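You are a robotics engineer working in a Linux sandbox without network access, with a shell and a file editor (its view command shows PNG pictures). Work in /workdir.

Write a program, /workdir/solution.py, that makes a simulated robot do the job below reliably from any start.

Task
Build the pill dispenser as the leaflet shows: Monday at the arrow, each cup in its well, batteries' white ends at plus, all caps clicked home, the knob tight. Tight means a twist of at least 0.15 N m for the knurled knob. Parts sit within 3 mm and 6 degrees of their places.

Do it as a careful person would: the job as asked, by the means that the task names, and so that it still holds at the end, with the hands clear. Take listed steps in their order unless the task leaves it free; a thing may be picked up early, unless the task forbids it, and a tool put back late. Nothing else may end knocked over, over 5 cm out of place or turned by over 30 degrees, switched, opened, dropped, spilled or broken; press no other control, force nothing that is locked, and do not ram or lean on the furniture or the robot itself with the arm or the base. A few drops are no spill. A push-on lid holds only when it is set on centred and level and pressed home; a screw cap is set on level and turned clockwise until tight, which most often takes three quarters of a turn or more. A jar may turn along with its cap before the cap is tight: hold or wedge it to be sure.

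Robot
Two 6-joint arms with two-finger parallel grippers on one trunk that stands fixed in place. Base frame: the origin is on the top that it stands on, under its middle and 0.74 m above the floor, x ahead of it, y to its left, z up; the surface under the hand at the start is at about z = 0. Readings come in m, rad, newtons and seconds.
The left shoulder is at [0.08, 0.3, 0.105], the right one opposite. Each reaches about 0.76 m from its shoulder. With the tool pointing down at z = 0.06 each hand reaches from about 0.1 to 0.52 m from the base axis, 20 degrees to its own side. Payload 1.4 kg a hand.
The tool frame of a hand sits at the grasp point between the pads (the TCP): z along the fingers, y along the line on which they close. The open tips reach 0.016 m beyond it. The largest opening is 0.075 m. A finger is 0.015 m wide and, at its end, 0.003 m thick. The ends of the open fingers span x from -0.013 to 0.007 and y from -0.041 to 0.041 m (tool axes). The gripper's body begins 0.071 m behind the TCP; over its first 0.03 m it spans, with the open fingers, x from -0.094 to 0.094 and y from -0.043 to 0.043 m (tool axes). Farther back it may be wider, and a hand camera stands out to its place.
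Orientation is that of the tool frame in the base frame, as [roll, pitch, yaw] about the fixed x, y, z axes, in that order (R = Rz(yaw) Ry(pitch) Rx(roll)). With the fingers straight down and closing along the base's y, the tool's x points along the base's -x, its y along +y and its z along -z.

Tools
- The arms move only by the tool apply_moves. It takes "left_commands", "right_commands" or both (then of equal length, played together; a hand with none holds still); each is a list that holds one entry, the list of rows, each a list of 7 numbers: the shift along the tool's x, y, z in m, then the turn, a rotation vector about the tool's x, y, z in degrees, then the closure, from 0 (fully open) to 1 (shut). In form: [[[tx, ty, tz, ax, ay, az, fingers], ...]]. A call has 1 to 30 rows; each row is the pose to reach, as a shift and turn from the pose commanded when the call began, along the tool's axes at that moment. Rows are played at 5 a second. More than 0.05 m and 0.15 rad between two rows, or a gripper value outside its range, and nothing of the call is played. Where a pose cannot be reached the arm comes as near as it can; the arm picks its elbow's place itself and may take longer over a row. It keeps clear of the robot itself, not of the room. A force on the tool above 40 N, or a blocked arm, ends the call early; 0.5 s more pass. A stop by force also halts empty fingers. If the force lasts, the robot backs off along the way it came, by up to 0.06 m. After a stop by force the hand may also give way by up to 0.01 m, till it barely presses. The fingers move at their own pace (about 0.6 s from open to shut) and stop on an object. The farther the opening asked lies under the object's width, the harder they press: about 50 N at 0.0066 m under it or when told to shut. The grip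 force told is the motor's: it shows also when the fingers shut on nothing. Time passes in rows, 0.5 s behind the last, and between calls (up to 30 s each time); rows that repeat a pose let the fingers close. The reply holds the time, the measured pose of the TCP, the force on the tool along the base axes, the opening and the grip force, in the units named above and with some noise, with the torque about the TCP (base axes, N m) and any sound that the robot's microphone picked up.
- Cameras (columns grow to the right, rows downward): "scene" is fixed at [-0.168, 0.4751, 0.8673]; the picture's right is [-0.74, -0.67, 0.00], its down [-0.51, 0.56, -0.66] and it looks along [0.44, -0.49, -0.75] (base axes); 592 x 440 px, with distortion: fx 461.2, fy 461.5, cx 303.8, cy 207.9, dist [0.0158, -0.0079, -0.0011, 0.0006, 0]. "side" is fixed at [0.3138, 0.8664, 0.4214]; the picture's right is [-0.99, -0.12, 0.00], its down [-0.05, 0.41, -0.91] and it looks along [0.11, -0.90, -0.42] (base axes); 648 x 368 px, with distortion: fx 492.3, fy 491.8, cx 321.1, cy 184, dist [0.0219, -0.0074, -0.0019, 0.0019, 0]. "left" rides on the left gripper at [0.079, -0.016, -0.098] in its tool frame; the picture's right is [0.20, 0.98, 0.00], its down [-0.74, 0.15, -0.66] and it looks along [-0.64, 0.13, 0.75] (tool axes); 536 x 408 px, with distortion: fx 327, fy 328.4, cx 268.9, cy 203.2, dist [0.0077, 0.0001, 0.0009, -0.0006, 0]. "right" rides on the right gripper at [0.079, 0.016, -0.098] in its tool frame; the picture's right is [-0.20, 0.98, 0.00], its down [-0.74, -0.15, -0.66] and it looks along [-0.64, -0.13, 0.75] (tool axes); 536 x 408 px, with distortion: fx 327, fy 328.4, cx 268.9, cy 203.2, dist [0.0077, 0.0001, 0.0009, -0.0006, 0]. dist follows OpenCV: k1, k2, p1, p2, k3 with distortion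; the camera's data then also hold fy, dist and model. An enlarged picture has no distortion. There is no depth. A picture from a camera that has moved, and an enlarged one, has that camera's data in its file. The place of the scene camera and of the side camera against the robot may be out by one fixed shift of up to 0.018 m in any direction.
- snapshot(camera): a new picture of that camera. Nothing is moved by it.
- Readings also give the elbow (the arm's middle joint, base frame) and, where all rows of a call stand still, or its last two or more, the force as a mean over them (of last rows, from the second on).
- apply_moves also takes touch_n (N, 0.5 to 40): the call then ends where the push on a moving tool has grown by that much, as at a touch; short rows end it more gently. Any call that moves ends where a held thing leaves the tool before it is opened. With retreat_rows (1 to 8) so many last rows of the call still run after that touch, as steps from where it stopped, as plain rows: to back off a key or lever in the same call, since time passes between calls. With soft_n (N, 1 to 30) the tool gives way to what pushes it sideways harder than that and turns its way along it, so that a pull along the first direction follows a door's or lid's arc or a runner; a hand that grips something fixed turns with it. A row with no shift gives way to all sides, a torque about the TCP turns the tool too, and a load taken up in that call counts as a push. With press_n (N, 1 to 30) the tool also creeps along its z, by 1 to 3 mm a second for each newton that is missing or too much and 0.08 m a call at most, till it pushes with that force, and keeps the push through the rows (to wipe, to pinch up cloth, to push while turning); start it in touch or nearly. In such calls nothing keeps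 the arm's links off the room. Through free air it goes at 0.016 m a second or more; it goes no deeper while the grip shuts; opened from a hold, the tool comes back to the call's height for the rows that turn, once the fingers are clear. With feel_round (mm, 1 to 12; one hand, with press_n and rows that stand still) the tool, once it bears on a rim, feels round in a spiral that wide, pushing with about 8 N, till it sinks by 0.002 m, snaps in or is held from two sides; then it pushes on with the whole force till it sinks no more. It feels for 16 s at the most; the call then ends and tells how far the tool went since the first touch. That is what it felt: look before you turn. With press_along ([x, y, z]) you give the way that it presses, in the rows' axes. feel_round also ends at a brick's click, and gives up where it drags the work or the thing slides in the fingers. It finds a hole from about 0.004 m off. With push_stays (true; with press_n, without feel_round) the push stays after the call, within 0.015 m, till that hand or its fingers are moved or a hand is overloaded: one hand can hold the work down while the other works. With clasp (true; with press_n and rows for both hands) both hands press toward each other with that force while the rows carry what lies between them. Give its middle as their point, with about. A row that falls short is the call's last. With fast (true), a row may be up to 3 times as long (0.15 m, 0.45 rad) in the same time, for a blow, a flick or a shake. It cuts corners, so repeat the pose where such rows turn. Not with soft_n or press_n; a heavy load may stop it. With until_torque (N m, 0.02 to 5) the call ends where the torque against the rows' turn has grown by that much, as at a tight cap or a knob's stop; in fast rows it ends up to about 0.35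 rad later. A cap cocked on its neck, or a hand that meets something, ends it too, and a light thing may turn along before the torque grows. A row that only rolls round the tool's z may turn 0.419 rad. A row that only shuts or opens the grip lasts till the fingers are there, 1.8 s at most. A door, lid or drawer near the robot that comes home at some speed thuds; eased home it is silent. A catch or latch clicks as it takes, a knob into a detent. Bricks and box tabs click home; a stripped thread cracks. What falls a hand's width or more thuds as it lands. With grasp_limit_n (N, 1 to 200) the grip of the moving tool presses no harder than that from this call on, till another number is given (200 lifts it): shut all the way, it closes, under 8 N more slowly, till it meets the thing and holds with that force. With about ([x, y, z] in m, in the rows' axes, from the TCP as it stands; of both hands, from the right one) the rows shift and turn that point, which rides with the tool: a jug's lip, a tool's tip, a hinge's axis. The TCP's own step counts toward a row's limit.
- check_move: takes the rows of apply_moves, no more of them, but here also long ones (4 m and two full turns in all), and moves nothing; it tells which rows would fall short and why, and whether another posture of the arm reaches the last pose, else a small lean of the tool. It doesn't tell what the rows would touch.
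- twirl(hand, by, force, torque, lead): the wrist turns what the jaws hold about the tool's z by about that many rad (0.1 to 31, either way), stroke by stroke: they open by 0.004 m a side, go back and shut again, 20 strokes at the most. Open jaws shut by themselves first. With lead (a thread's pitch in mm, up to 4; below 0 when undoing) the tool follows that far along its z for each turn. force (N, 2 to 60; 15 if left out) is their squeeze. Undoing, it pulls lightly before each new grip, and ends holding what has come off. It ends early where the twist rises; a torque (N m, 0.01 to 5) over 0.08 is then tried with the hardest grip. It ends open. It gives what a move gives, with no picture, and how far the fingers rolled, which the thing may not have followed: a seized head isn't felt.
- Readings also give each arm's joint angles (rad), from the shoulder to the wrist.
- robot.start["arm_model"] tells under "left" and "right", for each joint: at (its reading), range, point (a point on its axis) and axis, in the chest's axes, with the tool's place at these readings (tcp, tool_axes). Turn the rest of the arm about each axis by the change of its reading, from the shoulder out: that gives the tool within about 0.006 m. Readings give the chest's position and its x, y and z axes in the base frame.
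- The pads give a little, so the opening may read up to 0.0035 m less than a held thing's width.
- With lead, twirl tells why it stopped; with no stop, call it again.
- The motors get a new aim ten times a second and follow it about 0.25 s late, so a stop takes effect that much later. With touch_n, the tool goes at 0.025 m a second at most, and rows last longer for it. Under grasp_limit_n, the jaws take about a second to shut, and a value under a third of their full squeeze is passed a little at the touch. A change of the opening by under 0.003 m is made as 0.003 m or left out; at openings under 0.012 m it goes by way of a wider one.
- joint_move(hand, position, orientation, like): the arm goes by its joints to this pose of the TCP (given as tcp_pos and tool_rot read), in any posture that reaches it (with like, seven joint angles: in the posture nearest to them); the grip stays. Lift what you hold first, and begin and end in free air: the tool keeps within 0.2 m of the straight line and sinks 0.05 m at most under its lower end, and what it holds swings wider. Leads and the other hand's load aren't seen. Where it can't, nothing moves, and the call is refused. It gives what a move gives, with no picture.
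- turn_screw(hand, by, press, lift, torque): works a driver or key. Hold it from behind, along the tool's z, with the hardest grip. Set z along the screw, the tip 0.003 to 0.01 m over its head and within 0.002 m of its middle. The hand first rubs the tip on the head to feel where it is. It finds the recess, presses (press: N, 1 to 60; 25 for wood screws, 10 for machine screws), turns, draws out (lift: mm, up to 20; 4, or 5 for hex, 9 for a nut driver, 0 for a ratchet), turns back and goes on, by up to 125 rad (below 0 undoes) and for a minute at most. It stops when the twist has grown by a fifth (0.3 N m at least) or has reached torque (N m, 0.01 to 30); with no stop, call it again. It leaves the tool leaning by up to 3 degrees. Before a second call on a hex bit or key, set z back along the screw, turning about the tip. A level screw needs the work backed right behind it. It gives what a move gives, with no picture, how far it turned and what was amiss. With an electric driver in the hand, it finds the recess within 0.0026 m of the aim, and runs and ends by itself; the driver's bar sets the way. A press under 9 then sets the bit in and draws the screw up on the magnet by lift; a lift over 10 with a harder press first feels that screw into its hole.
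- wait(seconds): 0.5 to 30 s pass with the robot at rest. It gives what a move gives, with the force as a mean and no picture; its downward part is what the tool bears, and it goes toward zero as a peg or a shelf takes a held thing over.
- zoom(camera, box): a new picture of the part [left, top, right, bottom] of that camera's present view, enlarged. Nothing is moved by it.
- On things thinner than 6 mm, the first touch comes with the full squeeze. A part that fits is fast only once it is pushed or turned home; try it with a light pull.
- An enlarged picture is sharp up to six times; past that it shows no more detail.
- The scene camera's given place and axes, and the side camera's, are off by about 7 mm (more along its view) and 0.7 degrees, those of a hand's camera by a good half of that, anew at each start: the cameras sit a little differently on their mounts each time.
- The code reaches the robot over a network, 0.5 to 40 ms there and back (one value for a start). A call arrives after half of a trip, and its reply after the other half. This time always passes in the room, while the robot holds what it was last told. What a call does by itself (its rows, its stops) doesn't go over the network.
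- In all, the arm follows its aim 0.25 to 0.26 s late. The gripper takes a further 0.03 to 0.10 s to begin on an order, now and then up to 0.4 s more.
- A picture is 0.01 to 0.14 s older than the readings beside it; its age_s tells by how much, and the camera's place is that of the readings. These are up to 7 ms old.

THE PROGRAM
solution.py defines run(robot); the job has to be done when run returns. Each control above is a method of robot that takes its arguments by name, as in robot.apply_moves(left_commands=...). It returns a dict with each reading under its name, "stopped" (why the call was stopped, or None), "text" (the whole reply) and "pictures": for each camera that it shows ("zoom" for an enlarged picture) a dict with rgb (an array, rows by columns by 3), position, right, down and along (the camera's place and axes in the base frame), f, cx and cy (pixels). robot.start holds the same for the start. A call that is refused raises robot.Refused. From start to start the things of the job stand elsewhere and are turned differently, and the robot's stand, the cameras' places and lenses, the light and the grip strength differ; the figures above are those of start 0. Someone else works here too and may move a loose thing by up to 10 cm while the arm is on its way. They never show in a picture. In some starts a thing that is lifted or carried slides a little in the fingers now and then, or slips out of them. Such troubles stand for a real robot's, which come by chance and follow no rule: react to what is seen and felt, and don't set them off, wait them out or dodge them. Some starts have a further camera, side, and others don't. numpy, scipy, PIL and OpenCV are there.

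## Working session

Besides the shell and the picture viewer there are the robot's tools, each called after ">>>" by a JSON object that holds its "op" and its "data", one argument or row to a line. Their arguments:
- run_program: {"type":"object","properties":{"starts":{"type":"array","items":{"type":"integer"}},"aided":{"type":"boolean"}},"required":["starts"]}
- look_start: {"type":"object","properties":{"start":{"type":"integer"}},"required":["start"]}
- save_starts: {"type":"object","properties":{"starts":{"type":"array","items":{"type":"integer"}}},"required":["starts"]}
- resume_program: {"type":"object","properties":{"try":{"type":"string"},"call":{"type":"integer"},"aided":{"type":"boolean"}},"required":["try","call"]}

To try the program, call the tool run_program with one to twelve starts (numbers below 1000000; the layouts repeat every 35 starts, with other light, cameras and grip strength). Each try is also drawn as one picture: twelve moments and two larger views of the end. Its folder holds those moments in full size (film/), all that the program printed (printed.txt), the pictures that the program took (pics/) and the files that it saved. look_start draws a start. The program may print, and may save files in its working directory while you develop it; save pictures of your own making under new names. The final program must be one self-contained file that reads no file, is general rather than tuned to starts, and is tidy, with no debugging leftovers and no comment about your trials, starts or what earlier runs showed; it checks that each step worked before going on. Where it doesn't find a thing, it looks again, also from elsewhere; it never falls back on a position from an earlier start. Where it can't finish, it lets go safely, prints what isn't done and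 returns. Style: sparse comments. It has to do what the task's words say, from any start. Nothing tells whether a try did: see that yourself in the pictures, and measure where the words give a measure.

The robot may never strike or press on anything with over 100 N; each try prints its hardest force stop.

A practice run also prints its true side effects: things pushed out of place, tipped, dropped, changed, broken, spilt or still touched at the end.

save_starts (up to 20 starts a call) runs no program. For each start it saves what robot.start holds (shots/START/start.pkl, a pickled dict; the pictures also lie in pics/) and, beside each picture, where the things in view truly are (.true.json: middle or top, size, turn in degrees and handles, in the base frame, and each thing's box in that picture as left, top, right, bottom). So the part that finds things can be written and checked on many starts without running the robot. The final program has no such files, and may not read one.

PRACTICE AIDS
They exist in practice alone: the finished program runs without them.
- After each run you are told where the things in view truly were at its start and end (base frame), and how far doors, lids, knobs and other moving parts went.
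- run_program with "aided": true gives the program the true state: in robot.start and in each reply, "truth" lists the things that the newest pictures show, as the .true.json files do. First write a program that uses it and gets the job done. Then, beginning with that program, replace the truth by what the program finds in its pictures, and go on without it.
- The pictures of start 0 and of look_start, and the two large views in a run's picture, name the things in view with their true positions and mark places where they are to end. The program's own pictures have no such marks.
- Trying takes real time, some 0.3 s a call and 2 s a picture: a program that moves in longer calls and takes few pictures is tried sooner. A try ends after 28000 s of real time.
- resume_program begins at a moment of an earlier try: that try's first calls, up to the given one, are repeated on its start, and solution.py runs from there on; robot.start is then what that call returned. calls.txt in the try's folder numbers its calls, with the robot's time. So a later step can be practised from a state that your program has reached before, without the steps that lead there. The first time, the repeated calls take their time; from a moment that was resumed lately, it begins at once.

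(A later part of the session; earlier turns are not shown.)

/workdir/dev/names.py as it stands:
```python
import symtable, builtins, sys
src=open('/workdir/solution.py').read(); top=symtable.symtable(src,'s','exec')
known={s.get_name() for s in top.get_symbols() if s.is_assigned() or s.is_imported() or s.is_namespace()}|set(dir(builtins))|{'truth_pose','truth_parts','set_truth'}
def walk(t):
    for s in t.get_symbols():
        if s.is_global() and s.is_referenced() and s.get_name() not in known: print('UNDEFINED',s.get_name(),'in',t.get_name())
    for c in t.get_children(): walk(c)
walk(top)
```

```bash
cd /workdir; cat dev/build.sh; wc -l src/*.py; ls dev; cat dev/trace.py dev/x9.py
```

```text
#!/bin/bash
cd /workdir; (for f in src/*.py; do cat $f; done; for f in "$@"; do cat dev/$f.py; done) > solution.py; python -c "compile(open('/workdir/solution.py').read(),'s','exec')"
python /workdir/dev/names.py
   125 src/10_geom.py
   151 src/20_solids.py
   168 src/30_parts.py
   243 src/40_vision.py
   258 src/50_arm.py
   359 src/60_plan.py
   162 src/70_watch.py
   195 src/75_search.py
   414 src/80_job.py
  2075 total
Pbase.pkl
armerr.pkl
ba0.py
base0.py
basemodel.py
baseviews.pkl
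benches.pkl
benches.py
build.sh
cases.pkl
cfg.py
e1.py
e2.py
e3.py
e4.py
fake.py
hooks.py
inject.py
inject_plan.txt
jointexp.py
jointexp2.py
k0.py
lay.py
lib.py
map.py
mont.py
names.py
pack.py
plan_test.py
rec.py
replay.py
selfdata.pkl
slides.py
snapstat.py
src_old
stat.py
sub.py
t.py
t1.py
t10.py
t11.py
t12.py
t13.py
t14.py
t15.py
t16.py
t17.py
t18.py
t19.py
t2.py
t20.py
t21.py
t22.py
t23.py
t24.py
t25.py
t26.py
t3.py
t30.py
t31.py
t32.py
t4.py
t5.py
t6.py
t7.py
t8.py
t9.py
tiltstat.py
trace.py
truthmap.py
tune.py
util.py
vdata.py
why.sh
x1.py
x10.py
x11.py
x12.py
x13.py
x14.py
x15.py
x2.py
x3.py
x4.py
x5.py
x6.py
x7.py
x8.py
x9.py

T0 = time.time(); FITS = []
def force(job, arm): return np.array(job.robot.last[arm.hand + '_force'])
def wrap_method(cls, name, after=None, before=None):
    f = getattr(cls, name)
    def g(self, *a, **k):
        if before: before(self, *a, **k)
        r = f(self, *a, **k)
        if after: after(self, r, *a, **k)
        return r
    setattr(cls, name, g)

def snap(job, views, fit, tag):
    for v, k in zip(views, 'abcdefgh'): cv2.imwrite('fit_%03d%s_%s.jpg' % (job.robot.n, k, tag.replace(' ', '')), draw(v, [fit]))

def true_step(job, part):
    a, b = true_of(job, part), true_of(job, part.host)
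    return None if a is None or b is None else inv(b) @ a

def true_rel(job, part):
    a, b = true_of(job, part), true_of(job, part.host)
    return '' if a is None or b is None else 'TRUE ' + fmt(between(part.seat, inv(b) @ a))

def pack(v): return dict(pic={**v.picture, 'rgb': cv2.imencode('.jpg', v.rgb, [cv2.IMWRITE_JPEG_QUALITY, 96])[1]}, T=v.T, hand=v.hand, hidden=np.packbits(v.hidden))
def record(job, kind, arm, views, part, args, fit):
    with open('fits.pkl', 'ab') as f:
        pickle.dump(dict(kind=kind, n=job.robot.n, views=[pack(v) for v in views], part=([job.base] + job.parts).index(part) if part in [job.base] + job.parts else part.name, args=args, T=fit.T, score=fit.score, bench=job.bench, stand=job.stand.place, off_stand=job.washer.carrier is None, rel=None if part.host is None and arm.load is None else true_step(job, arm.load or part),
                         places=[(p.place, p.home) for p in [job.base] + job.parts], load=None if arm.load is None else job.parts.index(arm.load), grip=arm.grip), f)

def t_refit(job, fit, arm, views, part, guess, *a):
    log('  %d refit %s %.2f n %d' % (job.robot.n, part.name, fit.score, fit.count), fmt(between(guess, fit.T))); snap(job, views, fit, part.name)
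    record(job, 'refit', arm, views, part, (guess,) + a, fit)
def t_grip(job, fit, arm, view, mm, *a):
    log('  %d grip%s %.2f n %d' % (job.robot.n, ' loose' * (mm > 1), fit.score, fit.count), fmt(between(arm.grip, inv(view.hand) @ fit.T)), 'gap %.1f' % (arm.gap / MM)); snap(job, [view], fit, 'held' + 'loose' * (mm > 1))
    if mm < 1: record(job, 'grip', arm, [view], arm.load, (mm,) + a, fit)
wrap_method(Watcher, 'refit', t_refit); wrap_method(Watcher, 'refit_grip', t_grip)
wrap_method(Planner, 'next_move', lambda job, r, part: log('##', part.name, r[0].hand, 'tilt %.0f' % (TILTS[r[0].choice[2]] / DEG), 'shunned', len(r[0].shunned), 'final', r[2], 'call', job.robot.n, 't %.0f real %.0f cpu %.0f' % (job.robot.last['t'], time.time() - T0, time.process_time())))
wrap_method(Handler, 'grasp', lambda job, r, arm, part, m=None: log('  took: gap %.1f' % (arm.gap / MM), 'grip vs plan', fmt(between(inv(m[0] if m else grasps(part)[arm.choice[1:]]), arm.grip))))
wrap_method(Planner, 'makeshift_move', lambda job, r, part: log('## makeshift', part.name, r[0].hand, fmt(between(tool((0, 0, 0), yaw_of(r[1] @ frame(FLIP))), r[1])), 'yaw %.0f' % (yaw_of(r[1] @ frame(FLIP)) / DEG), r[2:], 'shunned', len(r[0].shunned), 'call', job.robot.n))
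wrap_method(Handler, 'put_down', lambda job, r, arm, pose: log('  put down at', pose[:2, 3], 'call', job.robot.n))
wrap_method(Job, 'stays', lambda job, r, *a: log('  stays', r))
wrap_method(Searcher, 'find', lambda job, r, part: log('  found', part.name, part.place[:2, 3], 'call', job.robot.n))
wrap_method(Job, 'sight_seat', lambda job, r, arm, *a: log('    seen rel', fmt(between(np.eye(4), inv(r) @ arm.pose @ arm.grip)), true_rel(job, arm.load)))
wrap_method(Handler, 'lower', lambda job, r, arm, T, h, free=False: log('  %d lower %s' % (job.robot.n, r), 'to %.1f' % (h[-1] / MM), fmt(between(T, arm.pose)), force(job, arm)))
_push = Arm.push
def push(arm, F):
    p = arm.pose; _push(arm, F); log('  push', F, fmt(between(p, arm.pose)))
Arm.push = push
_catch = Arm.catch_up
def catch_up(arm, before):
    c, u = arm.command, arm.unsure; _catch(arm, before); d = between(c, arm.command)
    if u > 0.11 or norm(d[:3]) > 0.4 * MM: log('  catch up', arm.hand, '%.2f' % u, fmt(d / u))
Arm.catch_up = catch_up
def t_turn(job, fit, arm, view, T):
    log('  %d turn_cover %.2f' % (job.robot.n, fit.score), fmt(between(T, fit.T)), true_rel(job, job.cover))
wrap_method(Watcher, 'turn_cover', t_turn)
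wrap_method(Job, 'is_keyed', lambda job, r: log('  is_keyed', r))
wrap_method(Watcher, 'shows_bore', lambda job, r, *a: log('  bore', r))
wrap_method(Planner, 'swing_move', lambda job, r, part: log('## swing', r[0].hand, 'yaw %.0f' % (yaw_of(part.pose @ r[1][6] @ frame(FLIP)) / DEG), 'call', job.robot.n))

def note_trouble(self, e, **k): log('!!', repr(e), '>'.join(x.name for x in traceback.extract_tb(e.__traceback__) if x.name != 'g'), 'call', self.robot.n)
wrap_method(Job, 'recover', before=note_trouble)
_follow = Arm.follow
def follow(arm, poses, **k):
    _follow(arm, poses, **k)
    if 'until_torque' in k: log('  stroke', arm.robot.n, len(poses), fmt(between(poses[-1], arm.pose)), (arm.aim - arm.q)[5] / DEG, arm.robot.last[arm.hand + '_torque'], arm.cut_short)
Arm.follow = follow
_persist = Job.persist
def persist(job, step, *parts):
    if RESUME and step == job.survey:
        undump(job, RESUME); [a.take(job.robot.start) for a in job.arms]; return
    if parts and job.parts.index(parts[0]) not in WHICH: return
    r = _persist(job, step, *parts)
    if r: note_trouble(job, r); log('GAVE UP')
    elif step == job.survey: report(job); dump(job, 'survey')
    elif parts: log('  done', true_rel(job, parts[0])); dump(job, str(job.parts.index(parts[0])) + 't' * (step == job.tighten))
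    return r
Job.persist = persist
_run = run
def run(robot):
    try: _run(Spy(robot))
    except Exception: log(traceback.format_exc()); print('CRASH')
    log('END real %.0f cpu %.0f' % (time.time() - T0, time.process_time()))
RESUME = None; WHICH = range(16)

def report(job):
    log('bench', job.bench[:2, 3] / MM, yaw_of(job.bench) / DEG, len(job.marks))
    tr = truth_parts(job, job.robot.start.get('truth', []))
    for p in [job.base] + job.parts:
        c = [truth_pose(t) for q, t in tr if q.name == p.name]
        log('  ', p.name, None if p.pose is None else fmt(min((between(T, p.pose) for T in c), key=lambda d: norm(d[:3]))) if c else p.pose[:2, 3])
```

```bash
cd /workdir; cat src/80_job.py
```

```text
# ---------------------------------------------------------------- the job

TIGHT = 0.25
PITCH = 1.25 * MM
TRIES = 14


class Handler(Searcher):
    """Picks parts up and puts them down."""

    def __init__(self, robot):
        super().__init__(robot)
        self.aimed = None  # the arm that is at work and the pose that it makes for

    def lower(self, arm, T, heights, free=False):
        """Steps down through these heights above T; tells whether it got through them untouched."""
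        for height in heights:
            short = arm.glide(shift(z=height) @ T, free=free)
            if free and short[2] < -5 * MM and not arm.cut_short:
                short = arm.glide(shift(z=height - 2 * MM) @ T, free=True) + 2 * MM
            if arm.cut_short or short[2] < (-5 if free else -3.2) * MM:
                return False
        return True

    def approach(self, arm, T, height):
        """Comes down through free air to that height above T."""
        start = (arm.pose - T)[2, 3] - height
        steps = np.r_[np.arange(start, 0.018, -0.025), [step for step in (0.009, 0.004) if step < start - MM], 0] + height
        if not self.lower(arm, T, steps, free=True):
            raise Trouble('something is in the way')

    @staticmethod
    def centre(arm, T, heights, tolerance):
        """Sinks in small steps, which keep the joints from sticking, till the tool is right over T."""
        for height in heights:
            miss = norm(arm.glide(shift(z=height) @ T, free=True)[:2])
            if miss < tolerance:
                break
        if miss > 4 * MM:
            raise Trouble("the hand doesn't get to its place")

    def rise(self, arm, least):
        """Goes straight up or, where the arm can't, lifts its shoulder."""
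        try:
            arm.glide(self.above(arm, arm.pose, least, arm.gap))
        except NoWay:
            arm.play(arm.rows_to(arm.q - [0, least / norm((arm.pose[:3, 3] - arm.foot)[:2]), 0, 0, 0, 0]))

    def sight_part(self, arm, part, mm, height):
        """Looks at a part that is to be gripped; returns its pose as this arm has to reckon with it."""
        thing = self.base if part.home else part.carrier or part
        guess = shift(z=height) @ thing.pose
        view = arm.view(thing.hull(guess, 3 * mm * MM + 4 * MM))
        degrees = 0.01 if not thing.turns else 1 if part is self.cover else mm
        fit = self.refit(arm, [view], thing, guess, mm, degrees, min(mm, 3))
        if fit.count < 20:
            raise Trouble(f'the {thing.name} is hidden')
        if fit.score < 0.28:
            raise Lost(thing)
        thing.place = levelled(fit.T, thing.place[2, 3])
        part.overturned = thing is self.knob and self.shows_bore(view, fit.T)
        if part.carrier and self.refit(arm, [view], part, fit.T @ shift(z=STAND), 2, 0.01).score < 0.18:
            part.place, part.carrier = thing.place, None
            raise Lost(part)
        return shift(z=(fit.T - thing.place)[2, 3]) @ part.pose

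    @staticmethod
    def shut(arm, part, width, slack=2.5 * MM):
        arm.play([arm.q])
        arm.set_gap(0, grasp_limit_n=part.squeeze)
        if abs(arm.gap - width + 1.2 * MM) > slack:
            raise Trouble('missed the ' + part.name)

    @staticmethod
    def squared(part, pose, hand):
        """The pose that a part takes when the pads have turned it to face them."""
        axis, pinch = hand[:3, 1], shift(*apply(hand, PINCH))
        sides = np.r_[pose[:3, :2].T, -pose[:3, :2].T] if part.ways else unit(axis[None] * [1, 1, 0])
        turn = np.cross(sides[(sides @ axis).argmax()], axis)
        return nudged(pinch, np.r_[0, 0, 0, unit(turn) * np.arcsin(norm(turn))]) @ inv(pinch) @ pose

    def grasp(self, arm, part, makeshift=None):
        G, gap, width = makeshift or (grasps(part)[arm.choice[1:]], opening(part), part.width)
        self.aimed = arm, part.pose @ G
        self.travel(arm, self.above(arm, part.pose @ G, HOVER, gap), gap)
        pose = self.sight_part(arm, part, 6, 0)
        if part.overturned and not makeshift:
            raise Trouble(f'the {part.name} lies upside down')
        self.approach(arm, pose @ G, min(part.height - part.tip, 0.016) + 0.004)
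        pose = self.sight_part(arm, part, 2.1, (pose - part.pose)[2, 3])
        self.approach(arm, pose @ G, 1.5 * MM)
        self.centre(arm, pose @ G, np.array([1, 0.5, 0]) * MM, 1 * MM)
        self.shut(arm, part, width, (5 if makeshift else 2.5) * MM)
        view = arm.view(part.hull(pose, 0.02 if makeshift else 0.008))
        if makeshift:
            pose = self.squared(part, pose, view.hand)
        pose = shift(*-(inv(view.hand) @ pose)[1, 3] * view.hand[:3, 1]) @ pose
        degrees = 0.01 if not part.turns else 0.7 if part is self.cover else 2
        flimsy = part is self.washer
        fit = self.refit(arm, [view], part, pose, 2.1 if makeshift or flimsy else 0.3, degrees, 0.3, 3 if flimsy else 0.1)
        arm.load, arm.grip = part, inv(view.hand) @ fit.T
        if part.carrier:
            part.place, part.carrier = part.pose, None

    def put_down(self, arm, pose):
        part, T = arm.load, pose @ inv(arm.grip)
        self.travel(arm, self.above(arm, T, HOVER, arm.gap))
        self.sight_grip(arm, arm.view(part.hull(arm.pose @ arm.grip, 0.012)))
        T = pose @ inv(arm.grip)
        self.approach(arm, T, 0.01)
        self.lower(arm, T, np.arange(7.5, -13, -2.5) * MM)
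        part.place = levelled(arm.pose @ arm.grip)
        self.let_go(arm, 22 * MM)

    @staticmethod
    def release(arm, spare):
        arm.play([arm.q])
        arm.load = None
        arm.set_gap(min(arm.gap + 1 * MM + spare, OPEN))

    def let_go(self, arm, spare):
        self.release(arm, spare)
        self.rise(arm, HOVER)

    def roll_over(self, part):
        """Rights a round part in two swings, between which it stands on its rim between the open fingers."""
        arm, swing = self.swing_move(part)
        arm.choice = None
        self.grasp(arm, part, (swing[0], opening(part), part.width))
        for on_rim in (False, True):
            path = flat(*apply(arm.pose, PINCH)[:2], yaw_of(part.pose)) @ swing
            if on_rim:
                arm.follow(shift(z=3 * MM) @ path[::-1])
                self.shut(arm, part, part.width, 5 * MM)
            arm.follow(shift(z=0.015) @ path)
            self.lower(arm, path[-1], np.arange(12, -4, -2.5) * MM)
            self.release(arm, 14 * MM)
        part.overturned = False
        self.rise(arm, HOVER)

    def take_anyhow(self, part):
        """Takes a part, or keeps it, in a grip that only does for moving it to a better place."""
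        arm = self.holder(part)
        if not arm:
            arm, *makeshift = self.makeshift_move(part)
            self.grasp(arm, part, makeshift)
        arm.choice = None
        self.rise(arm, HOVER)

    def fetch(self, part):
        """Takes a part in a grip that also does for its seat; returns the arm and the part's place on its host."""
        for _ in range(5):
            arm = self.holder(part)
            if arm and arm.choice is None:
                self.put_down(arm, self.resting_place(arm))
            if part is self.cover and not self.holder(part):
                self.inspect(part)
            if part is self.washer and not (part.carrier or self.holder(part)):
                part.tip = -1.5 * MM  # off its stand, it is pinched with the fingertips on what it lies on
            try:
                if part.overturned:
                    self.roll_over(part)
                arm, target, final = self.next_move(part)
            except NoWay:
                if part is self.washer:
                    raise
                self.take_anyhow(part)
                continue
            if arm.load is None:
                self.grasp(arm, part)
                self.rise(arm, HOVER)
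            if final:
                return arm, target
            self.put_down(arm, target)
        raise Trouble('no grip brings the ' + part.name + ' to its seat')

    def back_off(self):
        """Lifts both hands clear of what they were at."""
        for arm in self.arms:
            if arm.load and arm.load.home:
                arm.load = None
            if self.headroom(arm, arm.q) < 0:
                arm.play([arm.q], None if arm.load or arm.gap < 5 * MM else min(arm.gap + 8 * MM, OPEN))
                self.rise(arm, HOVER)


class Job(Handler):
    """Puts the parts together."""

    def sight_host(self, arm, views, host, guess, mm):
        """Fits what a part is built onto; returns its pose as this arm has to reckon with it."""
        fit = self.refit(arm, views, host, guess, mm, 1.5 if host is self.base else 3, 3 if mm > 2 else 1)
        if fit.count < 40 or mm <= 1 and fit.score < 0.25:
            return guess
        if fit.score < 0.25:
            raise Lost(self.base)
        if host is not self.base:
            play = (4.5 if host is not self.cover else 1) * DEG
            host.place = host.seat @ flat(0, 0, np.clip(yaw_of(inv(self.base.pose) @ fit.T), -play, play))
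        self.base.place = levelled(fit.T if host is self.base else fit.T @ inv(host.place))
        return fit.T

    def sight_seat(self, arm, target, seat, mm):
        """Looks at the held part and its host; returns the seat's pose."""
        part = arm.load
        both = np.r_[part.hull(seat, 0.02), part.hull(arm.pose @ arm.grip, 0.005)]
        views = [arm.view()] + ([arm.view(both)] if part.radius < 0.05 else [])
        self.sight_grip(arm, views[-1])
        return self.sight_host(arm, views, part.host, levelled(seat, seat[2, 3]) @ inv(target), mm) @ target

    def insert(self, arm, target):
        """Brings the held part down into its seat; returns the seat's pose."""
        part = arm.load
        seat = part.host.pose @ target
        self.aimed = arm, self.raised(part, seat) @ grasps(part)[arm.choice[1:]]
        self.travel(arm, self.above(arm, seat @ inv(arm.grip), self.lift_over(part), arm.gap))
        seat, clicks, pushes = self.sight_seat(arm, target, seat, 4), arm.clicks, 0
        # What a single camera misjudges most is distance, so later tries go mainly farther and nearer.
        for aside in np.array([(0, 0), (0, 0), (-1.8, 0), (1.8, 0), (-3.5, 0), (0, 1.8), (0, -1.8), (3.5, 0)]) * MM:
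            self.approach(arm, seat @ inv(arm.grip), part.entry + 0.004)
            seat = self.sight_seat(arm, target, seat, 1.5)
            T = shift(*aside @ unit(arm.pose[:2, :2].T)) @ seat @ inv(arm.grip)
            self.centre(arm, T, np.array([3, 2.5, 2, 1.5]) * MM + part.entry, 0.55 * MM)
            self.lower(arm, T, np.arange(part.entry - 1 * MM, part.proud - 7 * MM, -2.5 * MM))
            if part is self.cover and self.height_over(arm, seat) < 9 * MM:
                self.wiggle(arm, seat)
            if self.is_seated(arm, seat):
                seat = self.sight_seat(arm, target, seat, 1)
            if self.is_seated(arm, seat):
                if not part.snaps or self.snap(arm, clicks):
                    return seat
                pushes += 1
            arm.glide(shift(z=part.entry + 0.012) @ T)
            if pushes == 3:
                break
        arm.choice = None
        raise InVain(f"the {part.name} doesn't go in")

    def wiggle(self, arm, seat):
        """Turns the held part to and fro under a light push, so that its tab drops between the keys."""
        for turns in ((0, 4), (4, -4), (-4, 0)):
            height = self.height_over(arm, seat) - 1 * MM
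            arm.follow(seat @ flat(0, 0, np.linspace(*turns, 9) * DEG, height) @ inv(arm.grip), force=4)

    def turn_wheel(self, arm, target, seat):
        """Turns the wheel in its play, by the cup held in its well, till Monday is at the arrow; returns the cup's pose."""
        for _ in range(3):
            turn = yaw_of(self.wheel.place)
            if abs(turn) < 1.5 * DEG:
                break
            seats = seat @ inv(target) @ flat(0, 0, np.sign(turn) * np.array([1, 0, -1, -1.3, 0]) * DEG - turn) @ target
            arm.follow(shift(z=MM) @ seats @ inv(arm.grip))
            seat = self.sight_seat(arm, target, seats[-1], 1)
        return seat

    @staticmethod
    def height_over(arm, seat):
        return (inv(seat) @ arm.pose @ arm.grip)[2, 3]

    def is_seated(self, arm, seat):
        part, off = arm.load, (inv(seat) @ arm.pose @ arm.grip)[:3, 3]
        return norm(off[:2]) < 4.5 * MM and -6 * MM < off[2] < part.proud + (3.5 if part.snaps else 2.5) * MM

    @staticmethod
    def snap(arm, clicks):
        """Pushes ever harder till the arm has heard more than so many clicks."""
        for force in (12, 18, 25, 32):
            arm.push(force)
            if arm.clicks > clicks:
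                return True
        return False

    def shows_at(self, arm, view, part, pose, least):
        fit = self.refit(arm, [view], part, pose, 1.5, 2 if part.turns else 0.01, 1.5)
        return fit.score > least and norm(between(pose, fit.T)[:3]) < 4.5 * MM

    def is_there(self, part):
        """Whether a fresh look shows a part at its place on the base."""
        place = inv(self.base.pose) @ part.pose
        arm, view = self.look_at(part)
        return self.shows_at(arm, view, part, self.sight_host(arm, [view], self.base, self.base.pose, 4) @ place, 0.3)

    def stays(self, arm, part, seat):
        """Whether a part that was let go is seen in its seat, by this hand or in a second look."""
        return self.shows_at(arm, arm.view(part.hull(seat, 0.02)), part, seat, 0.4) or self.is_there(part)

    def look_in_seat(self, part):
        """Looks for a part that was lost over its seat. All but the washer are taken out again, to be set in properly."""
        seat = part.host.pose @ part.seat @ shift(z=0 if part is self.washer else part.proud)
        if part.place is not None and norm((part.place - seat)[:2, 3]) < 0.03:
            part.place = seat
            if self.is_there(part):
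                self.lost.discard(part)
                if part is self.washer:
                    part.place, part.home = part.seat, True

    def is_keyed(self):
        """Whether the cover is seen turned as the keys on the base want it."""
        arm, view = self.look_at(self.cover)
        seat = self.sight_host(arm, [view], self.base, self.base.pose, 4) @ self.cover.seat
        return abs(yaw_of(inv(seat) @ self.turn_cover(arm, view, seat).T)) < 6 * DEG

    def set_in(self, part):
        self.locate(part.carrier or part)
        arm, target = self.fetch(part)
        seat = self.insert(arm, target)
        if part.host is self.wheel:
            seat = self.turn_wheel(arm, target, seat)
        part.place, part.home = target, True
        if part is self.knob:
            part.place = target @ shift(z=part.proud)
            return
        self.let_go(arm, 8 * MM)
        if not part.snaps and not self.stays(arm, part, seat):
            part.place, part.home = levelled(seat), False
            raise Lost(part)

    def fit_in(self, part):
        self.locate(self.base)
        if part in self.lost:
            self.look_in_seat(part)
        if not part.home:
            self.set_in(part)
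        if part is self.cover and not self.is_keyed():
            part.place, part.home = part.pose, False
            raise Trouble("the cover's tab is not between its keys")

    def tighten(self, knob):
        """Turns the knob home stroke by stroke, about the stud whatever the tool's tilt, till it twice resists."""
        arm = self.holder(knob)
        if not arm:
            self.locate(self.base)
            costs = self.seat_costs(knob)
            choice = np.unravel_index(costs.argmin(), costs.shape)
            arm = self.arms[choice[0]]
            arm.choice = choice
            self.give_way(arm)
            self.grasp(arm, knob)
        gap, held = opening(knob, 12 * MM), arm.pose @ arm.grip
        proud, turns = (knob.place - knob.seat)[2, 3], np.arange(-12, 13) * 0.12
        poses = levelled(held, held[2, 3] - proud) @ flat(0, 0, turns) @ inv(arm.grip)
        fine = np.isfinite(self.effort(arm, shift(z=proud) @ poses, 0.02, gap, self.obstacles()))
        low, high = 13 - np.argmin(np.r_[fine[12::-1], False]), 11 + np.argmin(np.r_[fine[12:], False])
        poses, stroke, stops = poses[min(low, 10):max(high, 14) + 1], poses[min(low, 10):12], 0
        for _ in range(70):
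            before = arm.pose
            arm.follow(shift(z=proud) @ stroke[::-1], force=3, until_torque=TIGHT)
            proud = max(proud - PITCH * abs(yaw_of(arm.pose @ inv(before))) / (2 * np.pi), 0)
            knob.place, stops = knob.seat @ shift(z=proud), stops + 1 if arm.stopped else 0
            if stops == 2:
                self.let_go(arm, 12 * MM)
                return
            at = abs(yaw_of(poses @ inv(arm.pose))).argmin()
            arm.play([arm.q])
            arm.set_gap(gap)
            arm.follow(shift(z=proud) @ poses[[*range(at, len(poses)), -1]], free=True)
            self.shut(arm, knob, knob.width)
            stroke = poses[:-1]
        raise Trouble("the knob doesn't get tight")

    def persist(self, step, *parts):
        """Does a step, and where it fails tries again from fresh looks; returns the last trouble if all tries fail."""
        troubles = []
        for arm in self.arms:
            arm.shunned = []
        while len(troubles) < TRIES and sum(isinstance(trouble, InVain) for trouble in troubles) < 4:
            try:
                if troubles:
                    self.recover(troubles[-1], regrip=len(troubles) % 3 == 0)
                self.aimed = None
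                return step(*parts)
            except (Trouble, self.robot.Refused, ValueError, IndexError) as error:
                troubles.append(error)
        return troubles[-1]

    def recover(self, trouble, regrip):
        if isinstance(trouble, Lost):
            self.lost.add(trouble.part)
        elif self.aimed:
            self.aimed[0].shunned.append((self.aimed[1], 0.5))
        self.back_off()
        for arm in self.arms:
            if regrip:
                arm.choice = None

    def steps(self):
        """What is to be done, as (words, method, parts)."""
        yield 'find the parts', self.survey, ()
        for part in self.parts:
            yield 'fit the ' + part.name, self.fit_in, (part,)
            if part is self.knob:
                yield 'tighten the knob', self.tighten, (part,)

    def stand_down(self):
        """Puts down what is still held and takes the hands away."""
        self.back_off()
        for arm in self.arms:
            if arm.load:
                self.give_way(arm)
                self.put_down(arm, self.resting_place(arm))
        for arm in self.arms:
            self.give_way(arm)


def run(robot):
    job = Job(robot)
    steps = list(job.steps())
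    for number, (_, step, parts) in enumerate(steps):
        if trouble := job.persist(step, *parts):
            print(f'Gave up, as {trouble}. Not done:', ', '.join(words for words, _, _ in steps[number:]))
            break
    if trouble := job.persist(job.stand_down):
        print(f'The hands are not clear, as {trouble}.')
```

```bash
cd /workdir; cat src/70_watch.py; cat dev/hooks.py; cat dev/inject.py; cat dev/t32.py
```

```text
# ---------------------------------------------------------------- looking

class Watcher(Planner):
    """Keeps the places of things, and the arms' errors, up to date from pictures."""

    def __init__(self, robot):
        super().__init__(robot)
        self.marks = []  # (name, pose) of a large part for each spell in which it stood still
        self.sightings = []  # (arm, mark, joint angles, pose before the camera, doubt)

    def scenery(self, arm, part, raised=0.0):
        """What may hide a part from this arm's camera, if the arm has to reckon with the table as raised by so much."""
        held = [] if arm.load in (None, part) else placed(arm.load.solids, arm.pose @ arm.grip)
        return placed(self.things([part]), shift(z=raised)) + held + placed(LEAFLET, self.bench)

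    def without_arms(self, view):
        for arm in self.arms:
            for centre, radius in zip(*arm.balls(arm.q, arm.gap)):
                if view.depth(centre) > 0.15:
                    view.hide(centre[None], 0.8 * radius)
        return view

    def learn(self):
        """Fits the arms' errors and the marks' poses to all sightings; returns how badly each one fits."""
        who, marks, q, seen, doubts = map(np.array, zip(*self.sightings))
        whiten = np.linalg.inv(np.linalg.cholesky(doubts))

        def misses(x):
            poses, drifts = np.empty_like(seen), []
            for k, arm in enumerate(self.arms):
                bias = USUAL + SPREAD * x[17 * k:17 * k + 17]
                poses[who == k] = arm.pose_at(q[who == k], bias) @ arm.mount(bias) @ seen[who == k]
                drifts += list(arm.drift(bias) / (2.5 * MM))
            off = whiten @ between(flat(*x[34:].reshape(-1, 3)[marks].T), poses)[..., None]
            return np.r_[off.ravel(), x[:34], drifts]

        start = [(arm.bias - USUAL) / SPREAD for arm in self.arms] + [np.r_[T[:2, 3], yaw_of(T)] for _, T in self.marks]
        best = least_squares(misses, np.concatenate(start), method='lm', x_scale='jac', max_nfev=600)
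        for k, arm in enumerate(self.arms):
            arm.bias = USUAL + SPREAD * best.x[17 * k:17 * k + 17]
        self.marks = [(name, flat(*x)) for (name, _), x in zip(self.marks, best.x[34:].reshape(-1, 3))]
        return norm(best.fun[:6 * len(q)].reshape(-1, 6))

    def note(self, arm, view, part, fit):
        """Takes a fit of a large part as a sighting; one that doesn't agree with the earlier ones starts a new spell."""
        spells = [k for k, (name, _) in enumerate(self.marks) if name == part.name]
        doubt = fit.doubt + leeway(fit.T, view.hand, [0.4] * 3, [0.12] * 3)
        before = [a.bias for a in self.arms]
        for mark in spells[-1:] + [len(self.marks)]:
            marks = list(self.marks)
            self.marks += [(part.name, levelled(fit.T))] * (mark == len(marks))
            self.sightings.append((self.arms.index(arm), mark, view.q, inv(view.T) @ fit.T, doubt))
            if self.learn().max() < 6:
                part.place = self.marks[mark][1]
                return True
            self.sightings.pop()
            self.marks, self.arms[0].bias, self.arms[1].bias = marks, *before
        return False

    def calibrate(self, arm, mark):
        """Learns the errors of the arm's readings from several views of one large part; returns the views."""
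        self.give_way(arm)
        views, good = [], 0
        while good < 6 and len(views) < 10:
            T, cost = self.viewpoints(arm, apply(mark.pose, mark.corners.mean(0)), (0.22, 0.28, 0.35, 0.45),
                                      (-15, 0, 10, 20, 30, 45, 60), (-20, 0, 20))
            if not len(T):
                return views
            cost += T[:, 2, 2] > -0.8
            if views:
                apart = norm((arm.joints_for(T)[:, None] - [view.q for view in views]) * [1, 1, 1, 1.5, 2, 0.7]).min(1)
                cost -= 2 * np.minimum(apart, 1.2)
            self.travel(arm, T[cost.argmin()])
            picture = arm.view().picture
            if len(arm.finger_views) < 5:
                arm.find_fingers(picture)
            views.append(self.without_arms(arm.view_of(picture)))
            fit = self.relocate(arm, views[-1], mark, 0.07 if len(views) < 3 else 0.03)
            good += fit.score > 0.5 and self.note(arm, views[-1], mark, fit)
        if good < 4:
            raise Trouble(f'the {mark.name} is not seen well enough')
        return views

    @staticmethod
    def loose_fit(view, solids, T, around):
        """Fits a large model, with slack for an arm whose errors are not known yet."""
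        doubt = leeway(T, view.T, [2] * 3, [5] * 3) + leeway(T, T, [20, 20, 10], [1, 1, 10])
        return Fit([view], solids, T, doubt, around, 8, Fit([view], solids, T, doubt, around, 14).T)

    def relocate(self, arm, view, part, reach):
        solids, around = self.whole(part), self.scenery(arm, part)
        starts = slide(view, solids, part.pose @ flat(0, 0, np.array([0, -8, 8]) * DEG), reach, around, 2)
        return max((self.loose_fit(view, solids, T, around) for _, T in starts), key=lambda fit: fit.score,
                   default=Fit([], solids, part.pose, np.eye(6)))

    def refit(self, arm, views, part, guess, mm, degrees, height=0.2, lean=0.1):
        """Fits a part that stands on the table or in its seat, about as far off its guessed place as that."""
        solids, around, view = self.whole(part), self.scenery(arm, part, (guess - part.pose)[2, 3]), views[0]
        doubt = leeway(guess, view.hand, [0.6] * 3, [0.25] * 3) + leeway(guess, guess, [mm, mm, height], [lean, lean, degrees])
        starts = [guess]
        if mm > 2:
            turns = np.array([0, -1, 1])[:3 if degrees > 3 else 1] * degrees * DEG
            starts += [T for _, T in slide(view, solids, guess @ flat(0, 0, turns), 2.5 * mm * MM, around)]
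        fits = [Fit(views, solids, guess, doubt, around, 12, start) for start in starts]
        return Fit(views, solids, guess, doubt, around, 6, max(fits, key=lambda fit: fit.score).T)

    def refit_grip(self, arm, view, mm, degrees):
        """Fits the held part in the hand."""
        part, around = arm.load, self.scenery(arm, arm.load)
        guess, pinch = view.hand @ arm.grip, view.hand @ shift(*PINCH)
        roll = degrees if part is self.washer else 0.3
        doubt = leeway(guess, pinch, [mm, 0.3, mm], [roll, degrees, roll])
        doubt += leeway(guess, guess, [0] * 3, [0, 0, degrees if part.turns and not part.ways else 0.5])
        starts = [guess]
        if mm > 1:
            swung = pinch @ frame(ry(np.array([0, -1, 1, -2, 2]) * degrees * DEG)) @ inv(pinch) @ guess
            starts += [T for _, T in slide(view, part.solids, swung, 2.5 * mm * MM, around, 2)]
            if part is self.cover:
                starts += list(guess @ flat(0, 0, np.array([-2, -1, 1, 2]) * degrees * DEG))
        fits = [Fit([view], part.solids, guess, doubt, around, 12, start) for start in starts]
        return Fit([view], part.solids, guess, doubt, around, 6, max(fits, key=lambda fit: fit.score).T)

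    def sight_grip(self, arm, view):
        """Follows the held part in the fingers; a slide is believed only where the picture clearly shows it."""
        firm, slid = self.refit_grip(arm, view, 0.4, 0.5), self.refit_grip(arm, view, 3, 6)
        arm.grip = inv(view.hand) @ (slid if slid.score > max(firm.score + 0.15, 0.4) else firm).T

    def look_at(self, part):
        """A steep view of a part from a free hand."""
        middle, options = apply(part.pose, part.corners.mean(0)), []
        for arm in (arm for arm in self.arms if arm.load is None):
            T, cost = self.viewpoints(arm, middle, (0.22, 0.27, 0.33, 0.42), (-30, -15, 0, 15, 30), (-20, 0, 20))
            options += [(cost[k] + 0.2 * self.random.random(), arm, T[k]) for k in np.argsort(cost)[:3]]
        for _, arm, T in sorted(options, key=lambda option: option[0]):
            try:
                self.give_way(arm)
                self.travel(arm, T, 0.004)
                return arm, self.without_arms(arm.view(part.hull(part.pose, 0.04)))
            except NoWay:
                continue
        raise NoWay('no view of the ' + part.name)

    def turn_cover(self, arm, view, T):
        """Fits the cover at about T; its yaw shows in its window and tab alone."""
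        around = placed(self.cover.solids[:4], T) + self.scenery(arm, self.cover, (T - self.cover.pose)[2, 3])
        _, turned = slide(view, window_and_tab(), T @ flat(0, 0, np.arange(0, 360, 4) * DEG), 4 * MM, around)[0]
        return self.refit(arm, [view], self.cover, frame(turned[:3, :3], T[:3, 3]), 1.5, 3)

    def shows_bore(self, view, T):
        doubt = leeway(T, T, [0.7, 0.7, 0.3], [0.1] * 3)
        return Fit([view], UPTURNED_BORE, T, doubt, placed(self.knob.solids, T), 6).score > 0.55

    def inspect(self, part):
        """Fixes the place of a large part."""
        arm, view = self.look_at(part)
        fit = self.relocate(arm, view, part, 0.045)
        if part is self.cover and fit.score > 0.25:
            fit = self.turn_cover(arm, view, fit.T)
        if fit.score < 0.33:
            raise Lost(part)
        part.place = levelled(fit.T, part.place[2, 3])



# ================= DEV HOOKS
import pickle, time, os, sys, traceback
np.set_printoptions(precision=2, suppress=True, linewidth=200)


class Spy:
    def __init__(s, robot):
        s.robot, s.start, s.Refused, s.n, s.truth, s.last, s.texts = robot, robot.start, robot.Refused, 0, robot.start.get('truth', []), robot.start, []
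    def __getattr__(s, name):
        f = getattr(s.robot, name)
        def call(**k):
            s.n += 1
            r = f(**k)
            if r.get('truth') and r.get('pictures'): s.truth = r['truth']
            if 't' in r: s.last = r
            extra = [l for l in r['text'].split('\n') if not any(l.startswith(p) for p in ('t:', 'stops so far', 'left_', 'right_', 'chest', 'pictur', 'Pictur')) and 'joints allow' not in l]
            if name not in ('zoom', 'snapshot') and (name != 'check_move' or 'fall short' in r['text']) and any(e.strip() for e in extra): log('   [%d %s] %s' % (s.n, name, ' | '.join(e for e in extra if e.strip())[:400]))
            return r
        return call

LOG = open('log.txt', 'w')
def log(*a):
    print(*a, file=LOG, flush=True)

def true_of(job, part):
    c = [truth_pose(t) for p, t in truth_parts(job, job.robot.truth) if p.name == part.name]
    held = [a for a in job.arms if a.load is part]
    at = held[0].pose @ held[0].grip if held else part.pose
    return min(c, key=lambda T: norm(T[:3, 3] - at[:3, 3])) if c else None

def fmt(step): return '[%5.1f %5.1f %5.1f | %4.1f %4.1f %5.1f]' % (*(step[:3] / MM), *(step[3:] / DEG))

def draw(view, fits):
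    im = view.rgb[:, :, ::-1].copy()
    cs, _ = cv2.findContours(view.hidden, cv2.RETR_LIST, cv2.CHAIN_APPROX_SIMPLE); cv2.drawContours(im, cs, -1, (255, 128, 0), 1)
    for f in fits:
        for e in f.edges:
            if e.view is not view: continue
            for p, k in zip(view.pixel(apply(f.T, e.local)), e.misses(f.T, 1.5)[1]):
                cv2.circle(im, tuple(np.round(p * 16).astype(int)), 16, (0, 255, 0) if k > 0.4 else (255, 0, 255), -1, cv2.LINE_AA, 4)
    return im

def dump(job, name):
    st = dict(n=job.robot.n, sightings=job.sightings, marks=job.marks, bench=job.bench, room=[(s.__dict__) for s in job.room], cams=job.fixed_cameras, stand=job.stand.place, off_stand=job.washer.carrier is None,
              parts=[(p.place, p.home) for p in [job.base] + job.parts],
              arms=[{k: (job.parts.index(v) if isinstance(v, Part) else v) for k, v in a.__dict__.items() if k not in ('robot', 'finger_views', 'other')} for a in job.arms])
    pickle.dump(st, open('state_%s.pkl' % name, 'wb')); log('== state', name, 'call', job.robot.n, 't %.0f' % job.robot.last['t'])

def undump(job, path):
    st = pickle.load(open(path, 'rb')); job.bench = st['bench']; job.sightings, job.marks = st['sightings'], st['marks']; job.robot.n = st['n']
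    job.fixed_cameras = st.get('cams', {'scene': (592, 440)}); job.room = []; job.stand.place = st['stand']
    for d in st['room']:
        s = Solid.__new__(Solid); s.__dict__.update(d); job.room.append(s)
    for p, (a, b) in zip([job.base] + job.parts, st['parts']): p.place, p.home = a, b
    if job.washer.home or st.get('off_stand'): job.washer.carrier = None
    for a, d in zip(job.arms, st['arms']):
        a.__dict__.update(d); a.load = None if a.load is None else job.parts[a.load]

def stub_survey(job):
    set_truth(job, job.robot.truth)
    v = View(job.robot.start['pictures']['scene'])
    job.bench = flat(0.53, slide(v, LEAFLET, [flat(0.53, job.base.pose[1, 3])], 0.1)[0][1][1, 3])

START = int(os.getcwd().rsplit('start', 1)[1])
PLAN = eval(open('/workdir/dev/inject_plan.txt').read())
WHICH, FAULTS = PLAN.get(START, (range(16), {}))
FAULTS = dict(FAULTS)
_insert = Job.insert
def insert(job, arm, target):
    part = arm.load; fault = FAULTS.pop(job.parts.index(part), None)
    if fault == 'regrip':
        arm.choice = None; raise Trouble('INJECTED regrip')
    if fault == 'here':
        log('INJECT drop here'); arm.set_gap(arm.gap + 0.012); part.place = levelled(arm.pose @ arm.grip); arm.load = None; raise Lost(part)
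    if fault:
        seat = part.host.pose @ target
        job.travel(arm, job.above(arm, seat @ inv(arm.grip), job.lift_over(part), arm.gap))
        seat = job.sight_seat(arm, target, seat, 4)
        job.approach(arm, seat @ inv(arm.grip), part.entry + 0.004)
        seat = job.sight_seat(arm, target, seat, 1.5)
        T = seat @ shift(fault[0] * MM, fault[1] * MM) @ inv(arm.grip)
        job.centre(arm, T, np.array([3, 2.5, 2, 1.5]) * MM + part.entry + fault[2] * MM, 0.55 * MM)
        log('INJECT drop', fault); arm.set_gap(arm.gap + 0.008); part.place = levelled(arm.pose @ arm.grip); arm.load = None; raise Lost(part)
    return _insert(job, arm, target)
Job.insert = insert
wrap_method(Job, 'is_there', lambda job, r, part: log('  is_there', part.name, r))
exec(open('/workdir/dev/lib.py').read())
for d in sorted(glob.glob('/workdir/runs/041_*')+glob.glob('/workdir/runs/038_*')):
    out=[]
    for k in list(range(4,13)):
        try: st=pickle.load(open(f'{d}/state_{k}.pkl','rb'))
        except FileNotFoundError: continue
        out.append('%5.1f'%(yaw_of(st['parts'][5][0])/DEG))
    print(d[-12:],*out)
```

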